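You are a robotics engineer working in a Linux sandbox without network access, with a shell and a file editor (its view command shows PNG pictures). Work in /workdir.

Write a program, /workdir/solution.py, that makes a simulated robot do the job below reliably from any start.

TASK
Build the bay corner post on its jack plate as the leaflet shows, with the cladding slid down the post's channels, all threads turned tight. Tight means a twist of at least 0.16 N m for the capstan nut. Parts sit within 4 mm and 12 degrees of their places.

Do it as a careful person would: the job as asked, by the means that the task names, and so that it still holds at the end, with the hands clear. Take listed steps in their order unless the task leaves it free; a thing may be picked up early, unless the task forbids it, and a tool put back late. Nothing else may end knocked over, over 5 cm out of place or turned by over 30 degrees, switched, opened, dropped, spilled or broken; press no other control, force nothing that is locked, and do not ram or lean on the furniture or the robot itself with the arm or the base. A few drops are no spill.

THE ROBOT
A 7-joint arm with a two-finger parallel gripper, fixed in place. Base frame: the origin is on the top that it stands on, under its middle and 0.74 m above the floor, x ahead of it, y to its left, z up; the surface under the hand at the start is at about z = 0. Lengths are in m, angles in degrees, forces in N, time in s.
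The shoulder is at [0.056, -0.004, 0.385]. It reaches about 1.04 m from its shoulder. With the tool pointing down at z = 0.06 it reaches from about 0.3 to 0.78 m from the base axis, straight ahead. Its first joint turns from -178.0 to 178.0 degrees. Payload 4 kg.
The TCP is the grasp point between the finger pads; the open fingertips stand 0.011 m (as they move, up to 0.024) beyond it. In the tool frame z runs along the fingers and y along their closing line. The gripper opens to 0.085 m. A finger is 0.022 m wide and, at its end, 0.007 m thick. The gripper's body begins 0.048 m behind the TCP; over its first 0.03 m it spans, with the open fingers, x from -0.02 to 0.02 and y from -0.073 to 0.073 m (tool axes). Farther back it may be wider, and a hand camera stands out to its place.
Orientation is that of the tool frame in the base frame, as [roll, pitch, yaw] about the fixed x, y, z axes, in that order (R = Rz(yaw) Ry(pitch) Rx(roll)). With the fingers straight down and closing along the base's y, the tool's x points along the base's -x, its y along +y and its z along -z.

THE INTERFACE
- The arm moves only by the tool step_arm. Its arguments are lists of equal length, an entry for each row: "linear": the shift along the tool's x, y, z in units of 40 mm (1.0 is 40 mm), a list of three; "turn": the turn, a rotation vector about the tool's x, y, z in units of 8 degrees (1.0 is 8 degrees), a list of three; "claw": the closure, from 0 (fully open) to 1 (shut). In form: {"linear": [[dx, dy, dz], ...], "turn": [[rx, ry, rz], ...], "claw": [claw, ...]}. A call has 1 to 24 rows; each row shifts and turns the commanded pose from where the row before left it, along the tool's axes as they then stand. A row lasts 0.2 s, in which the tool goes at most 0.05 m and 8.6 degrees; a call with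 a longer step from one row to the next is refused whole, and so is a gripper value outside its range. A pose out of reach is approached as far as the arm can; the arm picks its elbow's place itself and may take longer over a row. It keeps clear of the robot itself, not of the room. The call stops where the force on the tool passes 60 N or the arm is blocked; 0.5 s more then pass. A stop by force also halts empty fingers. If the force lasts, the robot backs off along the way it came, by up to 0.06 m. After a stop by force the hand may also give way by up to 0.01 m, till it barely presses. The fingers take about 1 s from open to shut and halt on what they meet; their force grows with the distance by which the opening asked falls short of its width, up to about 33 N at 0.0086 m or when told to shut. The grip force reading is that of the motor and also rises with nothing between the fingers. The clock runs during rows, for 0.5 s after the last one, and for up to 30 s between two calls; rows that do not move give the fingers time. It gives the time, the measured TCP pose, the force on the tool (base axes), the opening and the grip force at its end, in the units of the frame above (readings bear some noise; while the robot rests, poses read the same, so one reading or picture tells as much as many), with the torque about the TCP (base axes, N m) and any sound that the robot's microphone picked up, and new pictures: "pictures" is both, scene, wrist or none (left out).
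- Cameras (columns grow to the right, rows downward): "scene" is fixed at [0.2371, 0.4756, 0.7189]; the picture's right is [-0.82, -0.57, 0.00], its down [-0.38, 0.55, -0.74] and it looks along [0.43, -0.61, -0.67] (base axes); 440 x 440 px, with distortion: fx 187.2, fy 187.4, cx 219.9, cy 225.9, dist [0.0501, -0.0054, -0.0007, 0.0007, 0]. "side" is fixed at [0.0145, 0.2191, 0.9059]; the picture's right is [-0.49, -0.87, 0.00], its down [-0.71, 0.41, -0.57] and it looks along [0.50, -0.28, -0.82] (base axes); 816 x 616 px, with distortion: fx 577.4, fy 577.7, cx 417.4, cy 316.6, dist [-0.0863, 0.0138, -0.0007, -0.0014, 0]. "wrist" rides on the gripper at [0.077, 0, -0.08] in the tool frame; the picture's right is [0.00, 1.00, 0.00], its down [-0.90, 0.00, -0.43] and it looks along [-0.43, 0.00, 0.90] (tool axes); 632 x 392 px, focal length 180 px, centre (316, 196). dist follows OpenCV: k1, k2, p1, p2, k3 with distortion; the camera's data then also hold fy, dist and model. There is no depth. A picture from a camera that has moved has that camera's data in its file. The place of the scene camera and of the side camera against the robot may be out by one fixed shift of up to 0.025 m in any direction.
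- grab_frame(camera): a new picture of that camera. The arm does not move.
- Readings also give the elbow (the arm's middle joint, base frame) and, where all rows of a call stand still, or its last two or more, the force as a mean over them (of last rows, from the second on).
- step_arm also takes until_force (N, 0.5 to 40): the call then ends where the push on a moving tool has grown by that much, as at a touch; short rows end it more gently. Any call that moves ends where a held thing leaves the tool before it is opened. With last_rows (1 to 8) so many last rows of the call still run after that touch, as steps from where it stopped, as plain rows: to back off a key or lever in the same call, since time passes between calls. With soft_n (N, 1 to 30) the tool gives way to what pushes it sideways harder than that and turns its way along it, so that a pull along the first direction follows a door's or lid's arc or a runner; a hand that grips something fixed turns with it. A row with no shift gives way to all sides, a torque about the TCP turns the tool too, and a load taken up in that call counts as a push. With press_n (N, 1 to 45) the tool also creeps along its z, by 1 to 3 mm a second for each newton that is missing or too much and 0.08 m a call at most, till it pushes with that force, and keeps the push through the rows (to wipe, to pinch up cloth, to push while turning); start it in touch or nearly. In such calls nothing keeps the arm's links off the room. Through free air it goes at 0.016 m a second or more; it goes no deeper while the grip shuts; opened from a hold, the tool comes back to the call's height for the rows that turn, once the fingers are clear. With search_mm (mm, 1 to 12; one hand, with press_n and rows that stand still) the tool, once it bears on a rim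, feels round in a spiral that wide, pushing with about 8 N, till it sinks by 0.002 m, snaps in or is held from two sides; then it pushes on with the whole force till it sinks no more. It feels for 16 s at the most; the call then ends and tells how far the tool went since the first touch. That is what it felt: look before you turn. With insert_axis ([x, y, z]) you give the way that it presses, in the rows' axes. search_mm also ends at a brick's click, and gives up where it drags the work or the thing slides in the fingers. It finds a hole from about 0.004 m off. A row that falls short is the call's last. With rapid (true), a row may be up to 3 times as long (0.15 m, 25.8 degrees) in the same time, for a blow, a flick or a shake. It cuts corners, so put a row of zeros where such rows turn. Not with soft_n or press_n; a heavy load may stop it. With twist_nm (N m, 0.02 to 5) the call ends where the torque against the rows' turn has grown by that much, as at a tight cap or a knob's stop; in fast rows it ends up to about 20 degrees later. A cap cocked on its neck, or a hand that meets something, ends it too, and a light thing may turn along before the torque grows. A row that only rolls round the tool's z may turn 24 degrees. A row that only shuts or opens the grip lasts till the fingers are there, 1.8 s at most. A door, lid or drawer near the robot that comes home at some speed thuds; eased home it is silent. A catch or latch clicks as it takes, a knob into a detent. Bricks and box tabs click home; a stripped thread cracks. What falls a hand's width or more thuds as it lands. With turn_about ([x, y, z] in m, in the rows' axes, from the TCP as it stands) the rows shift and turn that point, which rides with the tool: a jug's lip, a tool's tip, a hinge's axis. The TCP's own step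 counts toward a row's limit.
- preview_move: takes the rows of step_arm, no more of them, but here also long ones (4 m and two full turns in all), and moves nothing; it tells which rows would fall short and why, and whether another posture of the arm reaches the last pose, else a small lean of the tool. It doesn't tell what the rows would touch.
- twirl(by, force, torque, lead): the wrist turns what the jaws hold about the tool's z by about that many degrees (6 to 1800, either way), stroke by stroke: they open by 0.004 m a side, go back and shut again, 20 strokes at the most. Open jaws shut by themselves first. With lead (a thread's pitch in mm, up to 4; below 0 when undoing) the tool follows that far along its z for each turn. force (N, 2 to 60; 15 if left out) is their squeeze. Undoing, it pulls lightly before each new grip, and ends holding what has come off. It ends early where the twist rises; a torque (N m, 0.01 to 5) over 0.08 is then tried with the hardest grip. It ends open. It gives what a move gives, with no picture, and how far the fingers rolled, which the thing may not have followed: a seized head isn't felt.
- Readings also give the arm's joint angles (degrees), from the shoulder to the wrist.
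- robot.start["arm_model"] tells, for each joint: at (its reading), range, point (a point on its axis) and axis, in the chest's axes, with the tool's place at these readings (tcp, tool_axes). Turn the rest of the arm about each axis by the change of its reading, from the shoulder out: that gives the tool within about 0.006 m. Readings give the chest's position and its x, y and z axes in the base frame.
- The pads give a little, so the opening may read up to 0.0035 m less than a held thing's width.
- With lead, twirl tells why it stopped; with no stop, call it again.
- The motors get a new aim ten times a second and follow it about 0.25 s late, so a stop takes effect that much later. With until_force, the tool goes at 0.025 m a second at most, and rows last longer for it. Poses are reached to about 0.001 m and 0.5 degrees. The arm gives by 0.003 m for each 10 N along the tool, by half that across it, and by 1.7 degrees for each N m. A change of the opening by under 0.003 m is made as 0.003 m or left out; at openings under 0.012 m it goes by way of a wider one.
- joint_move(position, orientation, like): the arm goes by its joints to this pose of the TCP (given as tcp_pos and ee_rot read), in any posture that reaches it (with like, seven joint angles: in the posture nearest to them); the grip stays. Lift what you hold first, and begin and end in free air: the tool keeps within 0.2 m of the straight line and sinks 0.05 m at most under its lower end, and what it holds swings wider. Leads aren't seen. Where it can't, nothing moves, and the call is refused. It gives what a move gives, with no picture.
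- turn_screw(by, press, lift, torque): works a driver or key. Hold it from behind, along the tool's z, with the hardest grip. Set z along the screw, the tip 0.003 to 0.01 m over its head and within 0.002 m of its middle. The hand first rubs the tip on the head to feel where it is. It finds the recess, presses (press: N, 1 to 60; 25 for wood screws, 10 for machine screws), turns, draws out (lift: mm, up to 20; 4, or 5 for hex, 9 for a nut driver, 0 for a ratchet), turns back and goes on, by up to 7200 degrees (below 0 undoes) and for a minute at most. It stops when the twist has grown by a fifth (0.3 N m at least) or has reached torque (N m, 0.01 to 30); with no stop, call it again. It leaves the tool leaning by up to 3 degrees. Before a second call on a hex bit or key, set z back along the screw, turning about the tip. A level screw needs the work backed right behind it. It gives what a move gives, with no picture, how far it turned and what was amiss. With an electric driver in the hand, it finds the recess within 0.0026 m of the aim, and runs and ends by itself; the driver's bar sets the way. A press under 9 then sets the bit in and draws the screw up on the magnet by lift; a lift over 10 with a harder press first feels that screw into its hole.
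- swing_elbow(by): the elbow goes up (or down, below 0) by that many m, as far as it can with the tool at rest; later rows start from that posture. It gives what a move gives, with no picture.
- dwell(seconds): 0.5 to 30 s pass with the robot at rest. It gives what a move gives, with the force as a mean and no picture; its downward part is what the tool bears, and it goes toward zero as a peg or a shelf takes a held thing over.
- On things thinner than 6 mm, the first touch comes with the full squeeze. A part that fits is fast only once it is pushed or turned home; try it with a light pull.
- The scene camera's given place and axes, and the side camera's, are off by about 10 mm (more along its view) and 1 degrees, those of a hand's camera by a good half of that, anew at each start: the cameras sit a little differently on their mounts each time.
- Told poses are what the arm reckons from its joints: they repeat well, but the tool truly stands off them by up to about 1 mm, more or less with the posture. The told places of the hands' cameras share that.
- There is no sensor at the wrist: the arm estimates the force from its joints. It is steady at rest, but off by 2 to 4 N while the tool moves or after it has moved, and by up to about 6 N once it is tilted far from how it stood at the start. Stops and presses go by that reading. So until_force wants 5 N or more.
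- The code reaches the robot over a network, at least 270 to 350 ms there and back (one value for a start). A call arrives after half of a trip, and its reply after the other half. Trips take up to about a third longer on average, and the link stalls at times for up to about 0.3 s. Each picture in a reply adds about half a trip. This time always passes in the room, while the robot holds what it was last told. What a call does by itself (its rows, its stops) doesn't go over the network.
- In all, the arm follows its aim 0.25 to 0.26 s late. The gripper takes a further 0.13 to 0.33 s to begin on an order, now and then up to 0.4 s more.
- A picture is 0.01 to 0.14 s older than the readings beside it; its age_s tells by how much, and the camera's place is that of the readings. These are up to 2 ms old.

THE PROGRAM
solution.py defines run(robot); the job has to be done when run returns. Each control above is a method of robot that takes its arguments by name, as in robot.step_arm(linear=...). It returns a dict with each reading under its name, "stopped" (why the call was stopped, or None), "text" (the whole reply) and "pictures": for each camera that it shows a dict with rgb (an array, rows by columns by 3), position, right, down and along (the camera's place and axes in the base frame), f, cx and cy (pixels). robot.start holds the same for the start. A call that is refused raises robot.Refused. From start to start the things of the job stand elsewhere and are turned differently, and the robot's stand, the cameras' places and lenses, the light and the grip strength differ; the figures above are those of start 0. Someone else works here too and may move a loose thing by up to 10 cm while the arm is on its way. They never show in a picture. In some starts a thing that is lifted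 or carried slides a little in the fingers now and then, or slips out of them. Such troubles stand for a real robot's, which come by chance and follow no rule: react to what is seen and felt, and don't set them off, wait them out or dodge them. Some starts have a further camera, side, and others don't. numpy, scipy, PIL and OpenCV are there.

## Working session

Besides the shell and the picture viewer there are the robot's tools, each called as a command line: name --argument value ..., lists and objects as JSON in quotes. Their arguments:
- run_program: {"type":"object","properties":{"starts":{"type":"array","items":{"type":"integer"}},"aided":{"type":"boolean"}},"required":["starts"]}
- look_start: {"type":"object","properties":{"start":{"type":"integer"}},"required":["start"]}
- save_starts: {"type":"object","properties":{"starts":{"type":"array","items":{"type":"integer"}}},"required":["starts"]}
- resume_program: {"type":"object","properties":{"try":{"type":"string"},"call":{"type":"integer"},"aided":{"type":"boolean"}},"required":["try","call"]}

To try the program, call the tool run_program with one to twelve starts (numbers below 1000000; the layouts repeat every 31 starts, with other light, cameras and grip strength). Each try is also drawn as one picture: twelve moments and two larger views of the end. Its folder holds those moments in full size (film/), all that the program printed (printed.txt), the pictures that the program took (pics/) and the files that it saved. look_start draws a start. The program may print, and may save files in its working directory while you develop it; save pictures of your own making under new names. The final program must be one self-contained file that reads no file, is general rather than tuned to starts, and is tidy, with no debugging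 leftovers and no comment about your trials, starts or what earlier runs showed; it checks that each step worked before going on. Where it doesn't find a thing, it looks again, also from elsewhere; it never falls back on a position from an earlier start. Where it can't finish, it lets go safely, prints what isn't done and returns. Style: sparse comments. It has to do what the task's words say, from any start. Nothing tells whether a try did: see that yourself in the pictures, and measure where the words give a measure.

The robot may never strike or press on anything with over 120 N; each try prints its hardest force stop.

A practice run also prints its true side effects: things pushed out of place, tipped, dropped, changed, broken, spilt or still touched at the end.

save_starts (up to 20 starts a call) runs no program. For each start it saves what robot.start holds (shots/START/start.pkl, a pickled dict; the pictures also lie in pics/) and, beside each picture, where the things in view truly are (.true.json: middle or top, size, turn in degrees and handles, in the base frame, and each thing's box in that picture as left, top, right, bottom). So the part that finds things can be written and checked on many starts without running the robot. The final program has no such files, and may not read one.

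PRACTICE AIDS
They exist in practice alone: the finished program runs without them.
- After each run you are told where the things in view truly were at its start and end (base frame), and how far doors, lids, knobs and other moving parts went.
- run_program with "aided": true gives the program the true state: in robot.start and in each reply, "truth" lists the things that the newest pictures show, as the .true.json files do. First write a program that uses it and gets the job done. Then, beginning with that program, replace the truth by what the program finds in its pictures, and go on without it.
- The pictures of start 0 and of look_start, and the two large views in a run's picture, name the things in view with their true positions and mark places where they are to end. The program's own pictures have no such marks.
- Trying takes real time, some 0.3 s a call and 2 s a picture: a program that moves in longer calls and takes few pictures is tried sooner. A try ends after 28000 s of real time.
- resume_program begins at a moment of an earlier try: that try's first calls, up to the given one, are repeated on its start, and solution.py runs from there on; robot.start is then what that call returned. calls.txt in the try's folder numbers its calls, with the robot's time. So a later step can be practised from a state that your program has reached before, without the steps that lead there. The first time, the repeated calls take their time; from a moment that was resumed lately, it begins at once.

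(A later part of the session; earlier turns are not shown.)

```bash
cd /workdir; cat src/a_* src/b_* src/c_*
```

```text
"""Builds the bay corner post on its jack plate: nut, washer, foot, post, cover, adaptors, head.

Everything is located with the wrist camera, by fitting edge models of the parts to its pictures.
Poses are 4x4 matrices in metres; angles are in degrees.
"""
import itertools
from collections import namedtuple
from contextlib import suppress
from functools import lru_cache

import cv2
import numpy as np
from scipy.ndimage import gaussian_filter
from scipy.spatial import ConvexHull, KDTree
from scipy.spatial.transform import Rotation

MM = 0.001
UP = np.array([0.0, 0.0, 1.0])
FLIP = np.diag([1.0, -1.0, -1.0])
MAST = np.array([-0.06, 0.16])


class Trouble(Exception):
    pass


class Blocked(Trouble):
    """A move could not be made; another grasp or way may do."""


class Lost(Trouble):
    """A part is not where it was thought to be."""

    def __init__(self, part, why):
        super().__init__(f"the {part.kind} {why}")
        self.part = part


# ---------------------------------------------------------------- geometry

def rot(degrees):
    return cv2.Rodrigues(np.radians(np.asarray(degrees, float)))[0]


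def rotvec(R):
    return np.degrees(Rotation.from_matrix(R).as_rotvec())


def rot_z(degrees):
    return rot([0, 0, degrees])


def frame(p=(0, 0, 0), R=np.eye(3)):
    T = np.eye(4)
    T[:3, :3], T[:3, 3] = R, p
    return T


def inv(T):
    return frame(-T[:3, :3].T @ T[:3, 3], T[:3, :3].T)


def apply(T, points):
    return np.asarray(points) @ T[:3, :3].T + T[:3, 3]


def shifted(T, by):
    return frame(by) @ T


def raised(T, by):
    return shifted(T, UP * by)


def backed(T, by):
    return T @ frame([0, 0, -by])


def spun(T, degrees):
    return T @ frame(R=rot_z(degrees))


def swung(T, point, degrees):
    """T turned about a point by a rotation vector."""
    return frame(point, rot(degrees)) @ frame(-np.asarray(point)) @ T


def nudge(x):
    """A small motion from three shifts in mm and three turns in degrees."""
    return frame(np.asarray(x[:3]) * MM, rot(x[3:6]))


def norm(v):
    return np.linalg.norm(v, axis=-1)


def wrap(degrees, period=360.0):
    return (degrees + period / 2) % period - period / 2


def polar(r, degrees, z=0.0):
    return np.array([r * np.cos(np.radians(degrees)), r * np.sin(np.radians(degrees)), z])


def bearing(v):
    return np.degrees(np.arctan2(v[1], v[0]))


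def tilt(T):
    return np.degrees(np.arccos(np.clip(T[2, 2], -1, 1)))


def apart(A, B):
    return norm(A[:3, 3] - B[:3, 3]), norm(rotvec(A[:3, :3].T @ B[:3, :3]))


def between(A, B, step, turn=8.0):
    """Poses on the straight way from A to B, without A."""
    shift, spin = B[:3, 3] - A[:3, 3], rotvec(A[:3, :3].T @ B[:3, :3])
    n = int(max(1, np.ceil(norm(shift) / step), np.ceil(norm(spin) / turn)))
    return [frame(A[:3, 3] + s * shift, A[:3, :3] @ rot(s * spin)) for s in np.arange(1, n + 1) / n]


def hand_pose(p, heading, lean=0.0):
    """Fingers down, the camera's side towards heading, the fingers leaning that way."""
    return frame(p, rot_z(heading) @ rot([0, -lean, 0]) @ FLIP)


def rect(x0, x1, y0, y1):
    return np.array([[x0, y0], [x1, y0], [x1, y1], [x0, y1]], float)


def square(half):
    return rect(-half, half, -half, half)


def disc(r, n=16):
    return np.array([polar(r, a)[:2] for a in np.arange(n) * 360 / n])


def at_z(poly, z):
    return np.c_[poly, np.full(len(poly), float(z))]


def turned(poly, degrees):
    return np.asarray(poly, float) @ rot_z(degrees)[:2, :2].T


# ---------------------------------------------------------------- shapes

class Shape:
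    """Edges to look for, and convex solids that hide and block. Built in mm, kept in m."""

    def __init__(self, spacing=1.5):
        self.spacing = spacing
        self.points, self.tangents = np.zeros((0, 3)), np.zeros((0, 3))
        self.solids, self.corners, self.skin, self.core = [], np.zeros((0, 3)), np.zeros((0, 3)), np.zeros((0, 3))

    def add(self, points, tangents):
        self.points = np.r_[self.points, points * MM]
        self.tangents = np.r_[self.tangents, np.broadcast_to(tangents, points.shape)]

    def line(self, a, b, sparse=1.0):
        a, b = np.array(a, float), np.array(b, float)
        length = norm(b - a) - 1.6
        if length > 0:
            n = max(1, round(length / self.spacing / sparse))
            way = (b - a) / norm(b - a)
            self.add(a + np.outer(0.8 + (np.arange(n) + 0.5) / n * length, way), way)

    def path(self, poly, z):
        corners = at_z(poly, z)
        for a, b in zip(corners, corners[1:]):
            self.line(a, b)

    def loop(self, poly, z):
        self.path(np.r_[poly, poly[:1]], z)

    def circle(self, r, z, centre=(0, 0)):
        rim = disc(1, max(12, int(2 * np.pi * r / self.spacing)))
        self.add(at_z(rim * r + centre, z), at_z(turned(rim, 90), 0))

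    def uprights(self, poly, z0, z1):
        for x, y in poly:
            self.line([x, y, z0], [x, y, z1], sparse=2.5)

    def solid(self, poly, z0, z1, top=None):
        self.hull(np.r_[at_z(poly, z0), at_z(poly if top is None else top, z1)])

    def hull(self, corners):
        corners = np.asarray(corners) * MM
        hull = ConvexHull(corners)
        self.solids.append(np.unique(hull.equations.round(7), axis=0))
        self.corners = np.r_[self.corners, corners]
        self.core = np.r_[self.core, 0.7 * corners + 0.3 * corners.mean(0), [corners.mean(0)]]
        self.middle = (self.corners.min(0) + self.corners.max(0)) / 2
        self.radius = norm(self.corners - self.middle).max()
        sides = {tuple(sorted(pair)) for face in hull.simplices for pair in itertools.combinations(face, 2)}
        skin = np.concatenate([np.linspace(corners[i], corners[j], 2 + int(norm(corners[i] - corners[j]) / 0.012))
                               for i, j in sides])
        self.skin = np.r_[self.skin, skin[np.unique(np.round(skin / 0.004), axis=0, return_index=True)[1]]]

    def distance(self, points):
        """A lower bound of each point's distance from the solids; negative inside."""
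        return np.min([(points @ s[:, :3].T + s[:, 3]).max(1) for s in self.solids], axis=0)

    def hides(self, points, eye, grow=-0.0001):
        hidden = np.zeros(len(points), bool)
        for s in self.solids:
            a = points @ s[:, :3].T + s[:, 3] - grow
            b = s[:, :3] @ eye + s[:, 3] - grow
            t = a / np.where(np.abs(a - b) < 1e-12, 1e-12, a - b)
            enter = np.where(a > 0, np.where(b > 0, 2, t), 0).max(1)
            leave = np.where((a <= 0) & (b > 0), t, 1).min(1)
            hidden |= enter < leave
        return hidden


def plate_shape():
    s = Shape(2.0)
    s.loop(square(49.8), 7.7)
    s.solid(square(50), 0, 7.7)
    for side in range(0, 360, 90):
        s.circle(4, 8, turned([39, 39], side))
        s.path(turned([[52, -35.5], [67.5, -35.5], [67.5, 35.5], [52, 35.5]], side), 7)
        s.solid(turned(rect(50.5, 67.5, -35.5, 35.5), side), 0, 7)
    s.solid(disc(7, 8), 8, 59)
    return s


def nut_shape():
    s = Shape()
    for r, z in ((22, 16.2), (22, 1.5), (9.7, 18), (7.8, 16.2)):
        s.circle(r, z)
    s.solid(disc(22, 24), 1.5, 16.2)
    return s


def washer_shape():
    s = Shape()
    for r, z in ((18, 7.3), (18, 0.7), (8.5, 7.7)):
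        s.circle(r, z)
    s.solid(disc(18, 24), 0.7, 7.3)
    return s


def foot_shape():
    s = Shape()
    for half, z in ((40, 0), (40, 5), (16.5, 25), (13.5, 30)):
        s.loop(square(half), z)
    s.solid(square(40), 0, 5)
    s.solid(square(16.5), 5, 25)
    s.solid(square(16.5), 25, 30, square(13.5))
    return s


def head_shape(flange=(18, 23)):
    s = Shape()
    for z in flange:
        s.loop(square(40), z)
    s.loop(square(13.5), 0)
    s.circle(16.8, 39.7)
    s.solid(square(13.5), 0, 5, square(16.5))
    s.solid(square(16.5), 5, 18)
    s.solid(square(40), 18, 23)
    s.solid(disc(16.8), 23, 39.7)
    return s


def post_shape():
    s = Shape()
    half = [[20, 9], [24.5, 9], [24.5, 5], [27, 5], [27, 12], [20, 12], [20, 20]]
    face = np.r_[np.multiply(half[::-1], [1, -1]), half]
    s.loop(square(17), 110)
    s.solid(square(20), 0, 110)
    for side in range(0, 360, 90):
        s.path(turned(face, side), 110)
        s.path(turned(face, side), 0)
        s.uprights(turned([[27, 12], [27, -12], [27, 5], [27, -5], [20, 20]], side), 0, 110)
        for sign in (1, -1):
            s.solid(turned(rect(20, 27, 9 * sign, 12 * sign), side), 0, 110)
            s.solid(turned(rect(24.5, 27, 5 * sign, 9 * sign), side), 0, 110)
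    return s


def add_rib(s, side):
    """The T-rib of a cladding part, tapered at both ends; the frame is the post's."""
    tip = turned([[27.5, 2], [23, 2], [23, 5], [21.5, 5], [21.5, -5], [23, -5], [23, -2], [27.5, -2]], side)
    s.path(tip, 110)
    s.path(tip, 0)
    s.uprights(turned([[20.6, 8.4], [20.6, -8.4]], side), 6, 104)
    end, full = turned(rect(21.5, 23, -5, 5), side), turned(rect(20.6, 23.9, -8.4, 8.4), side)
    s.hull(np.r_[at_z(end, 0), at_z(full, 6), at_z(full, 104), at_z(end, 110)])
    s.solid(turned(rect(23, 27.5, -2, 2), side), 0, 110)


def adaptor_shape():
    s = Shape()
    half = [[27.5, 2], [27.5, 27], [43, 27], [43, 23.5], [37.5, 23.5]]
    for z in (0, 110):
        s.path(np.r_[half, np.multiply(half[::-1], [1, -1])], z)
        for y0, y1 in ((-23.3, -9.7), (-6.9, 6.9), (9.7, 23.3)):
            s.loop(rect(30.2, 34.8, y0, y1), z)
    s.uprights(rect(27.5, 43, -27, 27), 0, 110)
    s.solid(rect(27.5, 37.5, -27, 27), 0, 110)
    s.solid(rect(37.5, 43, 23.5, 27), 0, 110)
    s.solid(rect(37.5, 43, -27, -23.5), 0, 110)
    add_rib(s, 0)
    return s


def cover_shape():
    s = Shape()
    for side, mirror in ((0, np.eye(2)), (90, np.eye(2)[::-1])):
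        for z in (0, 110):
            s.path([[27.5, 27.5], [27.5, 2]] @ mirror, z)
            s.path([[27.5, -2], [27.5, -27], [37.5, -27], [37.5, 27.5]] @ mirror, z)
            s.loop(rect(30, 35, -24.2, 0) @ mirror, z)
            s.loop(rect(30, 35, 2.5, 26.5) @ mirror, z)
        s.uprights([[27.5, -27], [37.5, -27]] @ mirror, 0, 110)
        s.solid(rect(27.5, 37.5, -27, 27.5) @ mirror, 0, 110)
        add_rib(s, side)
    s.solid(np.r_[[[0, 0]], disc(10)[:5]] + 27.5, 0, 110)
    return s


def leaflet_shape():
    s = Shape(6.0)
    face = [[-210, 0, 4], [210, 0, 4], [210, 150, 264], [-210, 150, 264]]
    for a, b in zip(face, face[1:] + face[:1]):
        s.line(a, b)
    s.hull(face + [[x, y, 0] for x in (-210, 210) for y in (0, 193)])
    return s


def finger_reach(gap):
    """How far the fingertips stand beyond the TCP at this opening."""
    return 0.011 + np.sqrt(0.0571**2 - (gap / 2 - 0.005) ** 2) - np.sqrt(0.0571**2 - 0.0375**2)


@lru_cache(None)
def hand_shape(gap_mm, with_camera=True):
    s = Shape()
    y = min(gap_mm, 85) / 2
    tip = finger_reach(2 * y * MM) / MM
    for sign in (1, -1):
        s.solid(rect(-11, 11, sign * y, sign * (y + 9)), tip - 38, tip, rect(-11, 11, sign * y, sign * (y + 7)))
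        s.solid(rect(-20, 20, sign * 5, sign * max(y + 33, 62)), -100, tip - 36,
                rect(-20, 20, sign * (y + 1), sign * (y + 33)))
    s.solid(rect(-20, 20, -45, 45), -90, -48)
    s.solid(disc(44, 10), -200, -82)
    s.solid(rect(-60, -35, -20, 20), -132, -82)
    if with_camera:
        s.solid(rect(40, 102, -18, 18), -128, -80)
        s.solid(rect(30, 80, -48, 48), -185, -132)
    return s


def stand_shape():
    s = Shape()
    s.solid(rect(-100, 123, -131, 218), 0, 105)
    s.solid(disc(85, 12) + [56, -4], 105, 470)
    s.solid(disc(58, 12) + MAST / MM, 105, 130)
    s.solid(disc(44, 12) + MAST / MM, 130, 900)
    return s


SHAPES = {"stand": stand_shape(), "leaflet": leaflet_shape(), "plate": plate_shape(), "nut": nut_shape(),
          "washer": washer_shape(), "foot": foot_shape(), "post": post_shape(), "cover": cover_shape(),
          "adaptor": adaptor_shape(), "head": head_shape()}
PERIOD = {"plate": 90, "nut": 0, "washer": 0, "foot": 90, "post": 90, "cover": 360, "adaptor": 360, "head": 90,
          "leaflet": 360}


class Thing:
    def __init__(self, kind, pose=None):
        self.kind, self.pose = kind, pose
        self.shape = SHAPES[kind]
        self.dimmest_lying, self.misread = -np.inf, []

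    @property
    def middle(self):
        return apply(self.pose, self.shape.middle)

    @property
    def corners(self):
        return apply(self.pose, self.shape.corners)

    def distance(self, shape, pose):
        T = inv(self.pose) @ pose
        rough = norm(apply(T, shape.middle) - self.shape.middle) - shape.radius - self.shape.radius
        if rough > 0.05:
            return rough
        return min(self.shape.distance(apply(T, shape.skin)).min(),
                   shape.distance(apply(inv(T), self.shape.skin)).min())

    def hides(self, points, eye, grow=-0.0001):
        return self.shape.hides(apply(inv(self.pose), points), apply(inv(self.pose), eye), grow)


# ---------------------------------------------------------------- arm

class Kinematics:
    UPPER, FORE, HAND = 0.4208, 0.3143, 0.3095

    def __init__(self, start):
        model = start["arm_model"]
        chest = frame(start["chest position"], np.array(start["chest axes"]).T)
        self.at, self.range = np.array(model["at"], float), np.array(model["range"], float)
        self.points = apply(chest, model["point"])
        self.axes = np.array(model["axis"]) @ chest[:3, :3].T
        self.axes /= norm(self.axes)[:, None]
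        self.tool = chest @ frame(model["tcp"], rot(rotvec(np.array(model["tool_axes"]).T)))
        self.shoulder = np.r_[self.points[0, :2], self.points[1, 2]]

    def forward(self, q):
        """The tool's pose, and a point on each joint's axis."""
        T, points = np.eye(4), []
        for p, axis, turn in zip(self.points, self.axes, q - self.at):
            points.append(apply(T, p))
            R = rot(axis * turn)
            T = T @ frame(p - R @ p, R)
        return T @ self.tool, np.array(points)

    def solve(self, T, spare=5.0):
        """Joint angles for a tool pose, with the elbow as high as the joints' ranges allow; or None."""
        d = T[:3, 3] - self.HAND * T[:3, 2] - self.shoulder
        a, b, c = self.UPPER, self.FORE, norm(d)
        if not 0.2 < c < a + b - 0.008:
            return None
        lift = np.degrees(np.arccos(d[2] / c) - np.arccos((a * a + c * c - b * b) / (2 * a * c)))
        bend = 180 - np.degrees(np.arccos((a * a + b * b - c * c) / (2 * a * b)))
        for swivel in (0, 8, -8, 16, -16, 24, -24):
            upper = rot(d / c * swivel) @ rot_z(bearing(d)) @ rot([0, lift, 0])
            wrist = (upper @ rot([0, bend, 0])).T @ T[:3, :3] @ rot_z(180)
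            q = np.r_[self.angles(upper, bearing(d)), bend, self.angles(wrist, 0)] * [1, 1, -1, 1, -1, 1, -1]
            if 2 * abs(q[4]) + abs(q[6]) > 270:
                q[4:] = wrap(q[4] + 180), -q[5], wrap(q[6] + 180)
            limbs = np.linspace(upper[:, 2] * a, [np.zeros(3), d], 10) + self.shoulder
            if (np.all((q > self.range[:, 0] + spare) & (q < self.range[:, 1] - spare))
                    and np.all(norm(limbs[..., :2] - MAST) > [0.1, 0.135])):
                return q
        return None

    @staticmethod
    def angles(R, near):
        """R as turns about z, y and z, the first within a quarter turn of near."""
        first = near + (wrap(bearing(R[:, 2]) - near, 180) if norm(R[:2, 2]) > 0.02 else 0)
        rest = rot_z(-first) @ R
        return first, np.degrees(np.arctan2(rest[0, 2], rest[2, 2])), np.degrees(np.arctan2(rest[1, 0], rest[1, 1]))


class Arm:
    def __init__(self, robot):
        self.robot, self.kin = robot, Kinematics(robot.start)
        self.claw = 0.0
        self.read(robot.start)

    def read(self, reply, aim=None):
        self.reply, self.stopped = reply, reply["stopped"]
        self.pose = frame(reply["tcp_pos"], Rotation.from_euler("xyz", reply["ee_rot"], degrees=True).as_matrix())
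        self.joints, self.gap = np.array(reply["joint angles"], float), reply["finger_gap"]
        self.force = np.array(reply["wrist_force"])
        on_aim = aim is not None and not self.stopped and np.all(np.less(apart(aim, self.pose), (0.003, 1.5)))
        self.aim = aim if on_aim else self.pose

    def follow(self, poses, **options):
        """One row for each pose, till the arm is stopped."""
        for i in range(0, len(poses), 24):
            chain = [self.aim] + poses[i:i + 24]
            steps = [inv(a) @ b for a, b in zip(chain, chain[1:])]
            self.read(self.robot.step_arm(linear=[(s[:3, 3] / 0.04).tolist() for s in steps],
                                          turn=[(rotvec(s[:3, :3]) / 8).tolist() for s in steps],
                                          claw=[self.claw] * len(steps), **options), chain[-1])
            if self.stopped:
                return

    def through(self, poses, step=0.03, **options):
        self.follow([P for A, B in zip([self.aim, *poses], poses) for P in between(A, B, step)], **options)

    def settle(self, T, point=(0, 0, 0)):
        """Trims the aim until this point of the tool truly stands where T puts it."""
        for _ in range(5):
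            miss, spin = apply(T, point) - apply(self.pose, point), rotvec(T[:3, :3] @ self.pose[:3, :3].T)
            if norm(miss[:2]) < 0.0005 and norm(spin) < 0.6:
                return
            aim = swung(self.aim, apply(self.aim, point), spin * (norm(spin) > 0.4))
            self.through([shifted(aim, miss * [0.7, 0.7, 0])])

    def swing(self, T, q):
        """Goes to T by the joints, into the posture q; False if the robot refuses."""
        angles = Rotation.from_matrix(T[:3, :3]).as_euler("xyz", degrees=True).tolist()
        try:
            self.read(self.robot.joint_move(position=T[:3, 3].tolist(), orientation=angles, like=q.tolist()), T)
        except self.robot.Refused:
            return False
        return True

    def open_to(self, gap):
        self.claw = float(np.clip(1 - gap / 0.085, 0, 1))
        self.follow([self.aim])
```

```bash
cd /workdir; cat src/d_* src/e_*
```

```text
# ---------------------------------------------------------------- camera

NOMINAL_MOUNT = frame([0.0768, 0.0, -0.0805], rot([0, -25.49, 0]) @ rot_z(90))


def sample(image, uv, how=cv2.INTER_LINEAR):
    uv = uv.astype(np.float32)
    return cv2.remap(image, uv[..., 0], uv[..., 1], how)


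def gradients(image):
    return [cv2.Scharr(image, -1, dx, 1 - dx, scale=1 / 32) for dx in (1, 0)]


def edge_field(gx, gy, grain):
    """Cosine and sine of twice the gradient's direction, fading where it is weak."""
    xx, yy, xy = (np.einsum("ijk,ijk->ij", a, b) for a, b in ((gx, gx), (gy, gy), (gx, gy)))
    return np.dstack([xx - yy, 2 * xy]) / (xx + yy + (3 * grain + 1.5) ** 2)[..., None]


class View:
    """A wrist picture with the tool's pose and what the hand hides in it."""

    def __init__(self, picture, gap):
        self.packed = cv2.GaussianBlur(picture["rgb"].astype(np.uint16) * 256, (0, 0), 0.6)
        self.f, self.centre = picture["f"], np.array([picture["cx"], picture["cy"]]) - 0.5
        self.size = np.array(self.packed.shape[1::-1])
        axes = np.array([picture[k] for k in ("right", "down", "along")]).T
        self.tool = frame(picture["position"], rot(rotvec(axes))) @ inv(NOMINAL_MOUNT)
        self.hand = hand_shape(round(gap / MM), False)
        self.grain = max(0.5, float(np.median(norm(self.slopes()[0][:self.size[1] // 2]))))
        self.mask = None, None

    def colours(self, uv):
        return np.float32(sample(self.packed, uv)) / 256

    @lru_cache(5)
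    def slopes(self):
        return gradients(np.float32(self.packed) / 256)

    @lru_cache(5)
    def field(self):
        return edge_field(*self.slopes(), self.grain)

    def uncovered(self, camera, blocker):
        """1 where the picture doesn't show this shape or thing, from a camera with this pose in the same frame."""
        uv = np.dstack(np.meshgrid(*(np.arange(3.5, n, 8) for n in self.size)))
        rays = np.dstack([(uv - self.centre) / self.f, np.ones(uv.shape[:2])]).reshape(-1, 3)
        hidden = blocker.hides(apply(camera, rays), camera[:3, 3], 0.004).reshape(uv.shape[:2])
        return cv2.resize(np.float32(~hidden), tuple(self.size.tolist()))

    def clear(self, mount, uv):
        """1 where the picture shows the room, 0 on the hand and at the border."""
        if self.mask[0] is not mount:
            self.mask = mount, np.pad(np.uint8(255 * self.uncovered(mount, self.hand))[3:-3, 3:-3], 3)
        return np.float32(sample(self.mask[1], uv)) / 255

    def pixels(self, points):
        return self.centre + self.f * points[..., :2] / np.maximum(points[..., 2:], 1e-3)

    def edges(self, uv, normal, reach):
        """Along each normal: the offset of the likeliest edge, its weight and its signed contrast."""
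        offsets = np.arange(-reach - 0.5, reach + 0.51, 0.25)
        at = uv[:, None] + normal[:, None] * offsets[:, None]
        slope = sum(sample(g, at, cv2.INTER_CUBIC) * n[:, None, None] for g, n in zip(self.slopes(), normal.T))
        g = norm(slope)
        inner = g[:, 2:-2]
        peaks = (inner >= g[:, 1:-3]) & (inner > g[:, 3:-1])
        merit = peaks * np.sqrt(inner) * np.exp(-0.7 * (offsets[2:-2] / reach) ** 2)
        rows, k = np.arange(len(uv)), merit.argmax(1) + 2
        low, top, high = g[rows, k - 2], g[rows, k], g[rows, k + 2]
        offset = offsets[k] + np.clip(0.25 * (high - low) / np.maximum(2 * top - low - high, 1e-6), -0.25, 0.25)
        weight = (merit.max(1) > 0) * top**2 / (top**2 + (4 * self.grain + 2) ** 2)
        contrast = slope[rows, k].sum(1) / (self.colours(at[rows, k][None])[0].sum(1) + 10)
        return offset, weight, np.clip(3 * contrast, -1, 1)


class Sight:
    """The edge points of a shape that one view can see."""

    def __init__(self, view, camera, shape, pose, others=()):
        self.view, self.shape = view, shape
        T = inv(camera) @ pose
        uv = view.pixels(apply(T, shape.points))
        along = view.pixels(apply(T, shape.points + shape.tangents * MM)) - uv
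        keep = np.nonzero(np.all((uv > 4) & (uv < view.size - 5), axis=1) & (apply(T, shape.points)[:, 2] > 0.02)
                          & (norm(along) > 0.2 * view.f * MM / norm(apply(T, shape.middle))))[0]
        blockers = [(shape, pose, -0.0001), (view.hand, view.tool, 0.0015)]
        for blocker, where, grow in blockers + [(t.shape, t.pose, -0.0001) for t in others]:
            if len(keep):
                local = inv(where)
                keep = keep[~blocker.hides(apply(local @ pose, shape.points[keep]), apply(local, camera[:3, 3]), grow)]
        self.points, self.tangents = shape.points[keep], shape.tangents[keep]

    def __len__(self):
        return len(self.points)

    def project(self, T):
        uv = self.view.pixels(apply(T, self.points))
        along = self.view.pixels(apply(T, self.points + self.tangents * MM)) - uv
        return uv, along[:, ::-1] * [-1, 1] / (norm(along)[:, None] + 1e-9)

    def match(self, T, reach):
        uv, self.normal = self.project(T)
        offset, self.weight, self.contrast = self.view.edges(uv, self.normal, reach)
        self.found = uv + self.normal * offset[:, None]

    def misses(self, T, bleed):
        """Pixels from the found edges; bright faces bleed a little over their outline."""
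        return ((self.view.pixels(apply(T, self.points)) - self.found) * self.normal).sum(1) - bleed * self.contrast


def adjust(sights, place, sigma, reaches):
    """Robust least squares on edges. place(x) gives the shape's pose in each camera; x has the prior 0 +- sigma."""
    sigma = np.r_[sigma, 0.2]
    x = np.zeros(len(sigma))

    def misses(x):
        return np.concatenate([s.misses(T, x[-1] - 0.1) for s, T in zip(sights, place(x))])

    for reach in reaches:
        for s, T in zip(sights, place(x)):
            s.match(T, reach)
        weight = np.concatenate([s.weight for s in sights])
        r = misses(x)
        J = np.array([(misses(x + 0.01 * e) - r) / 0.01 for e in np.eye(len(x))]).T
        dx = np.zeros(len(x))
        for _ in range(5):
            w = weight / (1 + ((r + J @ dx) / (0.3 * reach)) ** 2) ** 2 / 0.5**2
            H = J.T @ (J * w[:, None]) + np.diag(sigma**-2.0)
            dx = -np.linalg.solve(H, J.T @ (w * r) + x / sigma**2)
        x = x + dx
    return x, np.mean(weight * np.exp(-(misses(x) / 0.6) ** 2))


class Eye:
    def __init__(self):
        self.mount = NOMINAL_MOUNT

    def camera(self, view):
        return view.tool @ self.mount

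    def sights(self, shape, pose, views, others):
        sights = [Sight(v, self.camera(v), shape, pose, others) for v in views]
        return [s for s in sights if len(s) >= 12]

    def fit(self, shape, pose, views, sigma, others=(), reaches=(3, 2, 1.5, 1.2, 1.2), pivot=None):
        """The pose that suits the views best, and the share of its edges that were found. sigma is in base axes."""
        sights = self.sights(shape, pose, views, others)
        if not sights:
            return pose, 0.0
        pivot = frame(apply(pose, shape.middle) if pivot is None else pivot)
        cameras = [inv(self.camera(s.view)) for s in sights]

        def moved(x):
            return pivot @ nudge(x) @ inv(pivot) @ pose

        x, quality = adjust(sights, lambda x: [c @ moved(x) for c in cameras], sigma, reaches)
        return moved(x), quality

    def search(self, shape, poses, views, span, step, others=(), axes=((1, 0, 0), (0, 1, 0))):
        """Tries each pose on a grid of shifts; gives the best placing and its score."""
        ticks = np.arange(-round(span / step), round(span / step) + 1) * step
        shifts = np.array(list(itertools.product(ticks, ticks))) @ np.array(axes, float)
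        best = (poses[0], -1.0)
        for pose in poses:
            total, count = np.zeros(len(shifts)), 0
            for s in self.sights(shape, pose, views, others):
                T = inv(self.camera(s.view))
                every = slice(None, None, 1 + len(s) // 160)
                normal = s.project(T @ pose)[1][every]
                points = apply(T @ pose, s.points[every]).astype(np.float32)
                field = sample(s.view.field(), s.view.pixels(points + np.float32(shifts @ T[:3, :3].T)[:, None]))
                total += field[..., 0] @ (normal[:, 0] ** 2 - normal[:, 1] ** 2) + field[..., 1] @ (2 * normal.prod(1))
                count += len(normal)
            if count and total.max() / (count + 20) > best[1]:
                best = (shifted(pose, shifts[total.argmax()]), total.max() / (count + 20))
        return best

    def calibrate(self, plate, views, span):
        """Finds how the camera sits on the hand, from views of the plate at several headings; False if it can't."""
        heights = np.linspace(-0.5, 0.5, 9) * span
        fits, guesses = [], [raised(spun(plate.pose, turn), height) for turn in (-3, 0, 3) for height in heights]
        for view in views:
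            pose, _ = self.search(plate.shape, guesses, [view], span, 0.002)
            fits.append(self.fit(plate.shape, pose, [view], [5, 5, 8, 1, 1, 3], reaches=(4, 3, 2, 1.5, 1.2)))
        least = max([0.3] + [0.65 * quality for _, quality in fits])
        seen = [(v, inv(self.camera(v)) @ pose) for v, (pose, quality) in zip(views, fits) if quality > least]
        if len(seen) < 5:
            return False

        # The unknowns: the mount (6), the plate's place and turn (3), and the arm's own error in each view (6).
        def place(x):
            pose, mount = plate.pose @ nudge([x[6], x[7], 0, 0, 0, x[8]]), self.mount @ nudge(x)
            return [inv(v.tool @ nudge(x[9 + 6 * i:]) @ mount) @ pose for i, (v, _) in enumerate(seen)]

        def corners(poses):
            return np.ravel([v.pixels(apply(T, plate.shape.corners[:8])) for (v, _), T in zip(seen, poses)])

        sigma = np.r_[8, 8, 12, 1, 1, 1, 20, 20, 5, np.tile([0.2, 0.2, 0.3, 0.03, 0.03, 0.03], len(seen))]
        x = np.zeros(len(sigma))
        for _ in range(3):
            r = corners(place(x)) - corners([T for _, T in seen])
            J = np.array([(corners(place(x + 0.01 * e)) - corners(place(x))) / 0.01 for e in np.eye(len(x))]).T
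            x -= np.linalg.solve(J.T @ J / 0.3**2 + np.diag(sigma**-2.0), J.T @ r / 0.3**2 + x / sigma**2)
        mount = self.mount @ nudge(x)
        sights = [Sight(v, v.tool @ mount, plate.shape, v.tool @ mount @ T) for v, T in seen]
        x[9:] = 0
        dx, quality = adjust(sights, lambda d: place(x + d[:-1]), sigma, (2, 1.5, 1.2, 1.2))
        x += dx[:-1]
        if quality > 0.45:
            self.mount = self.mount @ nudge(x)
            plate.pose = plate.pose @ nudge([x[6], x[7], 0, 0, 0, x[8]])
        return quality > 0.45


# ---------------------------------------------------------------- finding things

PROFILES, RINGS = ("post", "cover", "adaptor"), ("nut", "washer")
# How far a part may tip when it falls over, and towards which heading in its own frame.
FALLS = {"foot": [(137, 0), (180, 0)], "post": [(90, 0), (90, 45)], "cover": [(90, 0), (90, 225), (90, 45)],
         "adaptor": [(90, 0), (90, 90), (90, 180)], "head": [(34, 0)]}
# Logarithms of red over green, blue over green and brightness, against the bench's: lowest and highest.
COLOURS = {"foot": ((0.4, 3), (-1, 1), (-3, 3)), "head": ((-1, 0), (0.12, 2), (-3, 3)),
           "nut": ((0.1, 1), (-3, -0.1), (-3, 3)), "washer": ((-0.05, 0.2), (-0.03, 0.2), (-3, 0)),
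           "cover": ((-0.05, 0.2), (-0.05, 0.2), (-3, -0.1)), "post": ((0.04, 0.28), (-0.16, 0.15), (-0.7, 3)),
           "adaptor": ((0.05, 0.28), (-0.16, 0.15), (-0.3, 3))}
# Heights of what a fallen part may have landed on: the bench or the plate, and other parts.
LOW, HIGH = (0, 0.009), (0.018, 0.03, 0.045)
# How freely a pose is fitted: the spread of its six coordinates, and the reach in pixels of each round.
FLAT = [3, 3, 0.3, 0.05, 0.05, 4], (2.5, 2, 1.5, 1.2, 1.2)
UPRIGHT = [2, 2, 2, 2, 2, 2], (2.5, 2, 1.5, 1.2, 1.2)
ASKEW = [4, 4, 4, 5, 5, 5], (5, 3, 2, 1.5, 1.2, 1.2)


def resting(shape, R):
    """A shape turned by R, with its middle over the origin and its lowest corner on the bench."""
    return frame([*-(R @ shape.middle)[:2], -(shape.corners @ R[2]).min()], R)


def rests(kind, lifts=()):
    """How a part stands; with lifts, also how it lies, on supports of these heights."""
    turns = [np.eye(3)] + [rot([0, tip, 0]) @ rot_z(-heading) for tip, heading in FALLS.get(kind, ()) if lifts]
    return [raised(resting(SHAPES[kind], R), lift) for lift in lifts or (0,) for R in turns]


def end_for_end(kind):
    """The half turn that exchanges a profile's ends and leaves it looking the same."""
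    return swung(frame(), [0, 0, 0.055], polar(180, 45 if kind == "cover" else 0))


def same_way_up(part, pose):
    """Tells the ends of a newly found profile apart: one that topples lies with its top away from where it fell."""
    if part.pose is None or part.kind not in PROFILES or tilt(pose) < 45:
        return pose
    axis = part.pose[:3, 2]
    towards = axis + axis[2] * (apply(pose, part.shape.middle) - part.middle) * [30, 30, 0]
    return pose if pose[:3, 2] @ towards > 0 else pose @ end_for_end(part.kind)


def head_way_up(eye, pose, views, others):
    """The head's flange looks the same from both sides; only its round knob and square spigot tell them apart."""
    ends, over = head_shape(flange=()), pose @ swung(frame(), [0, 0, 0.0205], [180, 0, 0])
    return max((pose, over), key=lambda P: eye.search(ends, [P], views, 0.002, 0.001, others)[1])


class Chart:
    """Edge directions on level planes over a patch of the bench, pooled over several views."""

    def __init__(self, eye, views, origin, half_x, half_y, cell=0.002):
        self.eye, self.views, self.origin, self.cell = eye, views, origin, cell
        xs, ys = (np.arange(-half, half, cell) for half in (half_x, half_y))
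        self.cells = np.dstack([*np.meshgrid(xs, ys), np.zeros((len(ys), len(xs)))]).astype(np.float32)
        self.layers = {}

    def layer(self, z):
        if z not in self.layers:
            total, weights = 0, 0.3
            for view in self.views:
                T = (inv(self.eye.camera(view)) @ raised(self.origin, z)).astype(np.float32)
                points = apply(T, self.cells)
                uv = view.pixels(points)
                weight = view.clear(self.eye.mount, uv) * np.minimum(1.5, 0.16 / (points**2).sum(2))
                total = total + edge_field(*gradients(view.colours(uv)), view.grain) * weight[..., None]
                weights = weights + weight[..., None]
            self.layers[z] = cv2.GaussianBlur((total / weights).astype(np.float32), (0, 0), 0.6)
        return self.layers[z]

    def score(self, shape, pose, top):
        points, tangents = apply(pose, shape.points[top]), shape.tangents[top] @ pose[:3, :3].T
        double = -(tangents[:, 0] + 1j * tangents[:, 1]) ** 2
        reach = int(shape.radius / self.cell) + 2
        column, row = (np.round(points[:, :2] / self.cell).astype(int) + reach).T
        levels = np.round(points[:, 2] / 0.004)
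        score = 0
        for level in np.unique(levels):
            kernel, here = np.zeros((2 * reach + 1,) * 2, complex), levels == level
            np.add.at(kernel, (row[here], column[here]), double[here])
            for channel, part in zip(cv2.split(self.layer(level * 0.004)), (kernel.real, kernel.imag)):
                score = score + cv2.filter2D(channel, -1, part, borderType=cv2.BORDER_CONSTANT)
        return score / len(points)

    def propose(self, kind, rest, count, taken=(), yaws=None):
        """The likeliest places for a part that rests in this way, away from the things in taken."""
        shape = SHAPES[kind]
        up = rest[2, :3]
        top = (np.abs(shape.tangents @ up) < 0.65) & ~shape.hides(shape.points + up * 0.0025, up * 9, 0.0005)
        period = PERIOD[kind] if tilt(rest) < 1 else 360
        poses = [frame(R=rot_z(yaw)) @ rest for yaw in yaws or range(0, max(period, 1), 5)]
        best, which = np.full(self.cells.shape[:2], -1.0), np.zeros(self.cells.shape[:2], int)
        for i, pose in enumerate(poses):
            score = self.score(shape, pose, top)
            which[score > best] = i
            best = np.maximum(best, score)
        for thing in taken:
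            T = inv(thing.pose) @ raised(self.origin, apply(rest, shape.middle)[2] + 0.002)
            box, xy = apply(inv(T), thing.shape.corners)[:, :2], self.cells[..., :2]
            near = np.all((xy > box.min(0) - 0.005) & (xy < box.max(0) + 0.005), axis=2)
            best[near] = np.where(thing.shape.distance(apply(T, self.cells[near])) < 0.003, -1, best[near])
        for _ in range(count):
            peak = np.unravel_index(best.argmax(), best.shape)
            yield best[peak], self.origin @ shifted(poses[which[peak]], self.cells[peak])
            best[norm(self.cells - self.cells[peak]) < 7 * self.cell] = -1


def tint(eye, thing, views, others):
    """A thing's colour against the bench's, as in COLOURS."""
    basis = np.array([[1, -1, 0], [0, -1, 1], [1 / 3] * 3]).T
    ring = np.array([polar(r, a) for r in (0.07, 0.1, 0.13) for a in range(0, 360, 15)]) + thing.middle * [1, 1, 0]

    def colours(view, points, blockers):
        camera = eye.camera(view)
        uv = view.pixels(apply(inv(camera), points))[None]
        keep = view.clear(eye.mount, uv)[0] > 0.9
        for blocker in blockers:
            keep &= ~blocker.hides(points, camera[:3, 3])
        return np.log(view.colours(uv)[0][keep] + 8) @ basis

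    core = apply(thing.pose, thing.shape.core)
    pairs = [(colours(v, core, others), colours(v, ring, others + [thing])) for v in views]
    tints = [np.median(own, 0) - np.median(bench, 0) for own, bench in pairs if min(len(own), len(bench)) >= 5]
    return np.median(tints, axis=0) if tints else np.zeros(3)


def best_views(eye, thing, views, others, count=4):
    """The views that show the thing largest and most completely."""
    def distance(view):
        return norm(eye.camera(view)[:3, 3] - thing.middle)

    def worth(view):
        return len(Sight(view, eye.camera(view), thing.shape, thing.pose, others)) / distance(view)

    return sorted(sorted(views, key=distance)[:2 * count], key=worth)[-count:]


def judge(eye, part, pose, views, others, freedom=FLAT, leeway=0.08):
    """Fits a part to the views. Gives how well its edges and its colour agree, up to 1, and the pose."""
    thing = Thing(part.kind, pose)
    views = best_views(eye, thing, views, others)
    thing.pose, quality = eye.fit(thing.shape, pose, views, freedom[0], others, freedom[1])
    score = eye.search(thing.shape, [thing.pose], views, 0, 1, others)[1]
    colour, (low, high) = tint(eye, thing, views, others), np.transpose(COLOURS[part.kind])
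    if tilt(pose) > 60:
        # A fallen part turns a broad face to the light; the washer on its rim turns both away.
        low[2], high[2] = max(low[2], part.dimmest_lying), -0.6 if part.kind == "washer" else high[2] + 0.7
    off = np.maximum(0, np.maximum(low - colour, colour - high)) / [1, 1, 4] / leeway
    return (quality + score) / 2 * np.exp(-off @ off) - 0.05 * (freedom is ASKEW), thing.pose


def leanings(eye, shape, guess, views, others):
    """The likeliest poses near a guess, for a part that may lean on something."""
    def best(poses, count):
        heights = [(P, lift - apply(P, shape.corners)[:, 2].min()) for P in poses for lift in (0, 0.006, 0.012)]
        found = ranked(eye.search(shape, [raised(P, h)], views, 0.016, 0.002, others)[::-1] for P, h in heights)
        return [pose for _, pose in found[:count]]

    def tipped(pose, axis, angles):
        return [swung(pose, apply(pose, shape.middle), axis * angle) for angle in angles]

    lying, slopes = abs(guess[2, 2]) < 0.5, (0, -4, 4, -8, 8, -13, 13, -18, 18, -24, 24)
    axis = guess[:3, 2 if lying else 1]
    rolled = best(tipped(guess, axis, range(0, 360, 6) if lying else slopes), 3)
    return best([P for pose in rolled for P in tipped(pose, np.cross(UP, axis), slopes)], 3)


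def stripes(eye, view, others):
    """How much edge, not of these things, runs in each of 60 directions about each block of 4 x 4 pixels."""
    field, free = view.field(), view.clear(eye.mount, np.dstack(np.meshgrid(*map(np.arange, view.size)))) > 0.7
    for thing in others:
        free &= view.uncovered(eye.camera(view), thing) > 0.7
    way = np.round(np.degrees(np.arctan2(field[..., 1], field[..., 0])) / 6 + 30).astype(int) % 60
    counts = np.zeros((*((view.size[::-1] + 3) // 4), 60), np.float32)
    np.add.at(counts, (*(np.indices(way.shape) // 4), way), free * norm(field) ** 2)
    return np.sqrt(gaussian_filter(counts, (2.5, 2.5, 0.8), mode=("constant", "constant", "wrap")))


def rods(chart, others, count):
    """The likeliest middles and axes for a profile at any slant: its long edges all run one way."""
    spots = apply(chart.origin, chart.cells[::6, ::6].reshape(-1, 3))
    axes = np.array([polar(np.sqrt(1 - z * z), 137.508 * i, z) for i, z in enumerate(np.linspace(0, 1, 1500))])
    heights = 0.055 * axes[:, 2] + 0.025 * norm(axes[:, :2])
    scores = np.zeros((len(axes), len(spots)), np.float32)
    for view in chart.views:
        T, counts = inv(chart.eye.camera(view)), stripes(chart.eye, view, others)
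        for axis, height, score in zip(axes, heights, scores):
            points, run = apply(T, spots + UP * height + np.outer([-0.03, 0.03], axis)[:, None]), T[:3, :3] @ axis
            run = run[:2] * points[..., 2:] - points[..., :2] * run[2]
            way = np.round(np.degrees(np.arctan2(run[..., 1], run[..., 0])) / 3).astype(int) % 60
            column, row = np.moveaxis(np.clip(view.pixels(points), 0, view.size - 1).astype(int) // 4, -1, 0)
            score += counts[row, column, way].sum(0)
    for _ in range(count):
        i, k = np.unravel_index(scores.argmax(), scores.shape)
        yield spots[k] + UP * heights[i], axes[i]
        scores[np.ix_(np.abs(axes @ axes[i]) > 0.85, norm(spots - spots[k]) < 0.07)] = 0


def slants(kind, chart, others, count):
    """The likeliest poses for a profile that has one end on the bench and leans on something."""
    shape = SHAPES[kind]
    for middle, axis in rods(chart, others, 2 * count):
        slant = frame(middle, rot_z(bearing(axis)) @ rot([0, np.degrees(np.arccos(axis[2])), 0]))
        poses = [spun(slant, roll) @ frame(-shape.middle) for roll in range(0, PERIOD[kind], 6)]
        views = best_views(chart.eye, Thing(kind, poses[0]), chart.views, others)
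        poses = [raised(P, lift - apply(P, shape.corners)[:, 2].min()) for P in poses for lift in LOW]
        yield chart.eye.search(shape, poses, views, 0.042, 0.003, others)[0]


def rims(kind, chart, others, count):
    """The likeliest poses for a ring that stands on its rim, where all views show something unlike the bench."""
    shape, eye = SHAPES[kind], chart.eye
    spots = apply(raised(chart.origin, shape.radius), chart.cells)
    total, weights = 0, 0.5
    for view in chart.views:
        camera = eye.camera(view)
        uv = view.pixels(apply(inv(camera), spots))
        free = view.clear(eye.mount, uv) * sample(np.prod([view.uncovered(camera, t) for t in others], axis=0), uv)
        shades = np.uint8(45 * np.log(view.colours(uv) + 8))
        total += free * np.sqrt(norm(np.float32(shades) - cv2.medianBlur(shades, 51)))
        weights += free
    odd = gaussian_filter(total / weights, 2)
    for _ in range(count):
        spot = spots[np.unravel_index(odd.argmax(), odd.shape)]
        odd[norm(spots - spot) < 0.04] = 0
        turns = [rot_z(bearing(spot) + yaw) @ rot([0, -90, 0]) for yaw in range(-90, 90, 6)]
        poses = [shifted(resting(shape, R), [*spot[:2], lift]) for R in turns for lift in LOW]
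        yield eye.search(shape, poses, best_views(eye, Thing(kind, poses[0]), chart.views, others), 0.01, 0.001)[0]


def ranked(pairs):
    return sorted(pairs, key=lambda pair: -pair[0])
```

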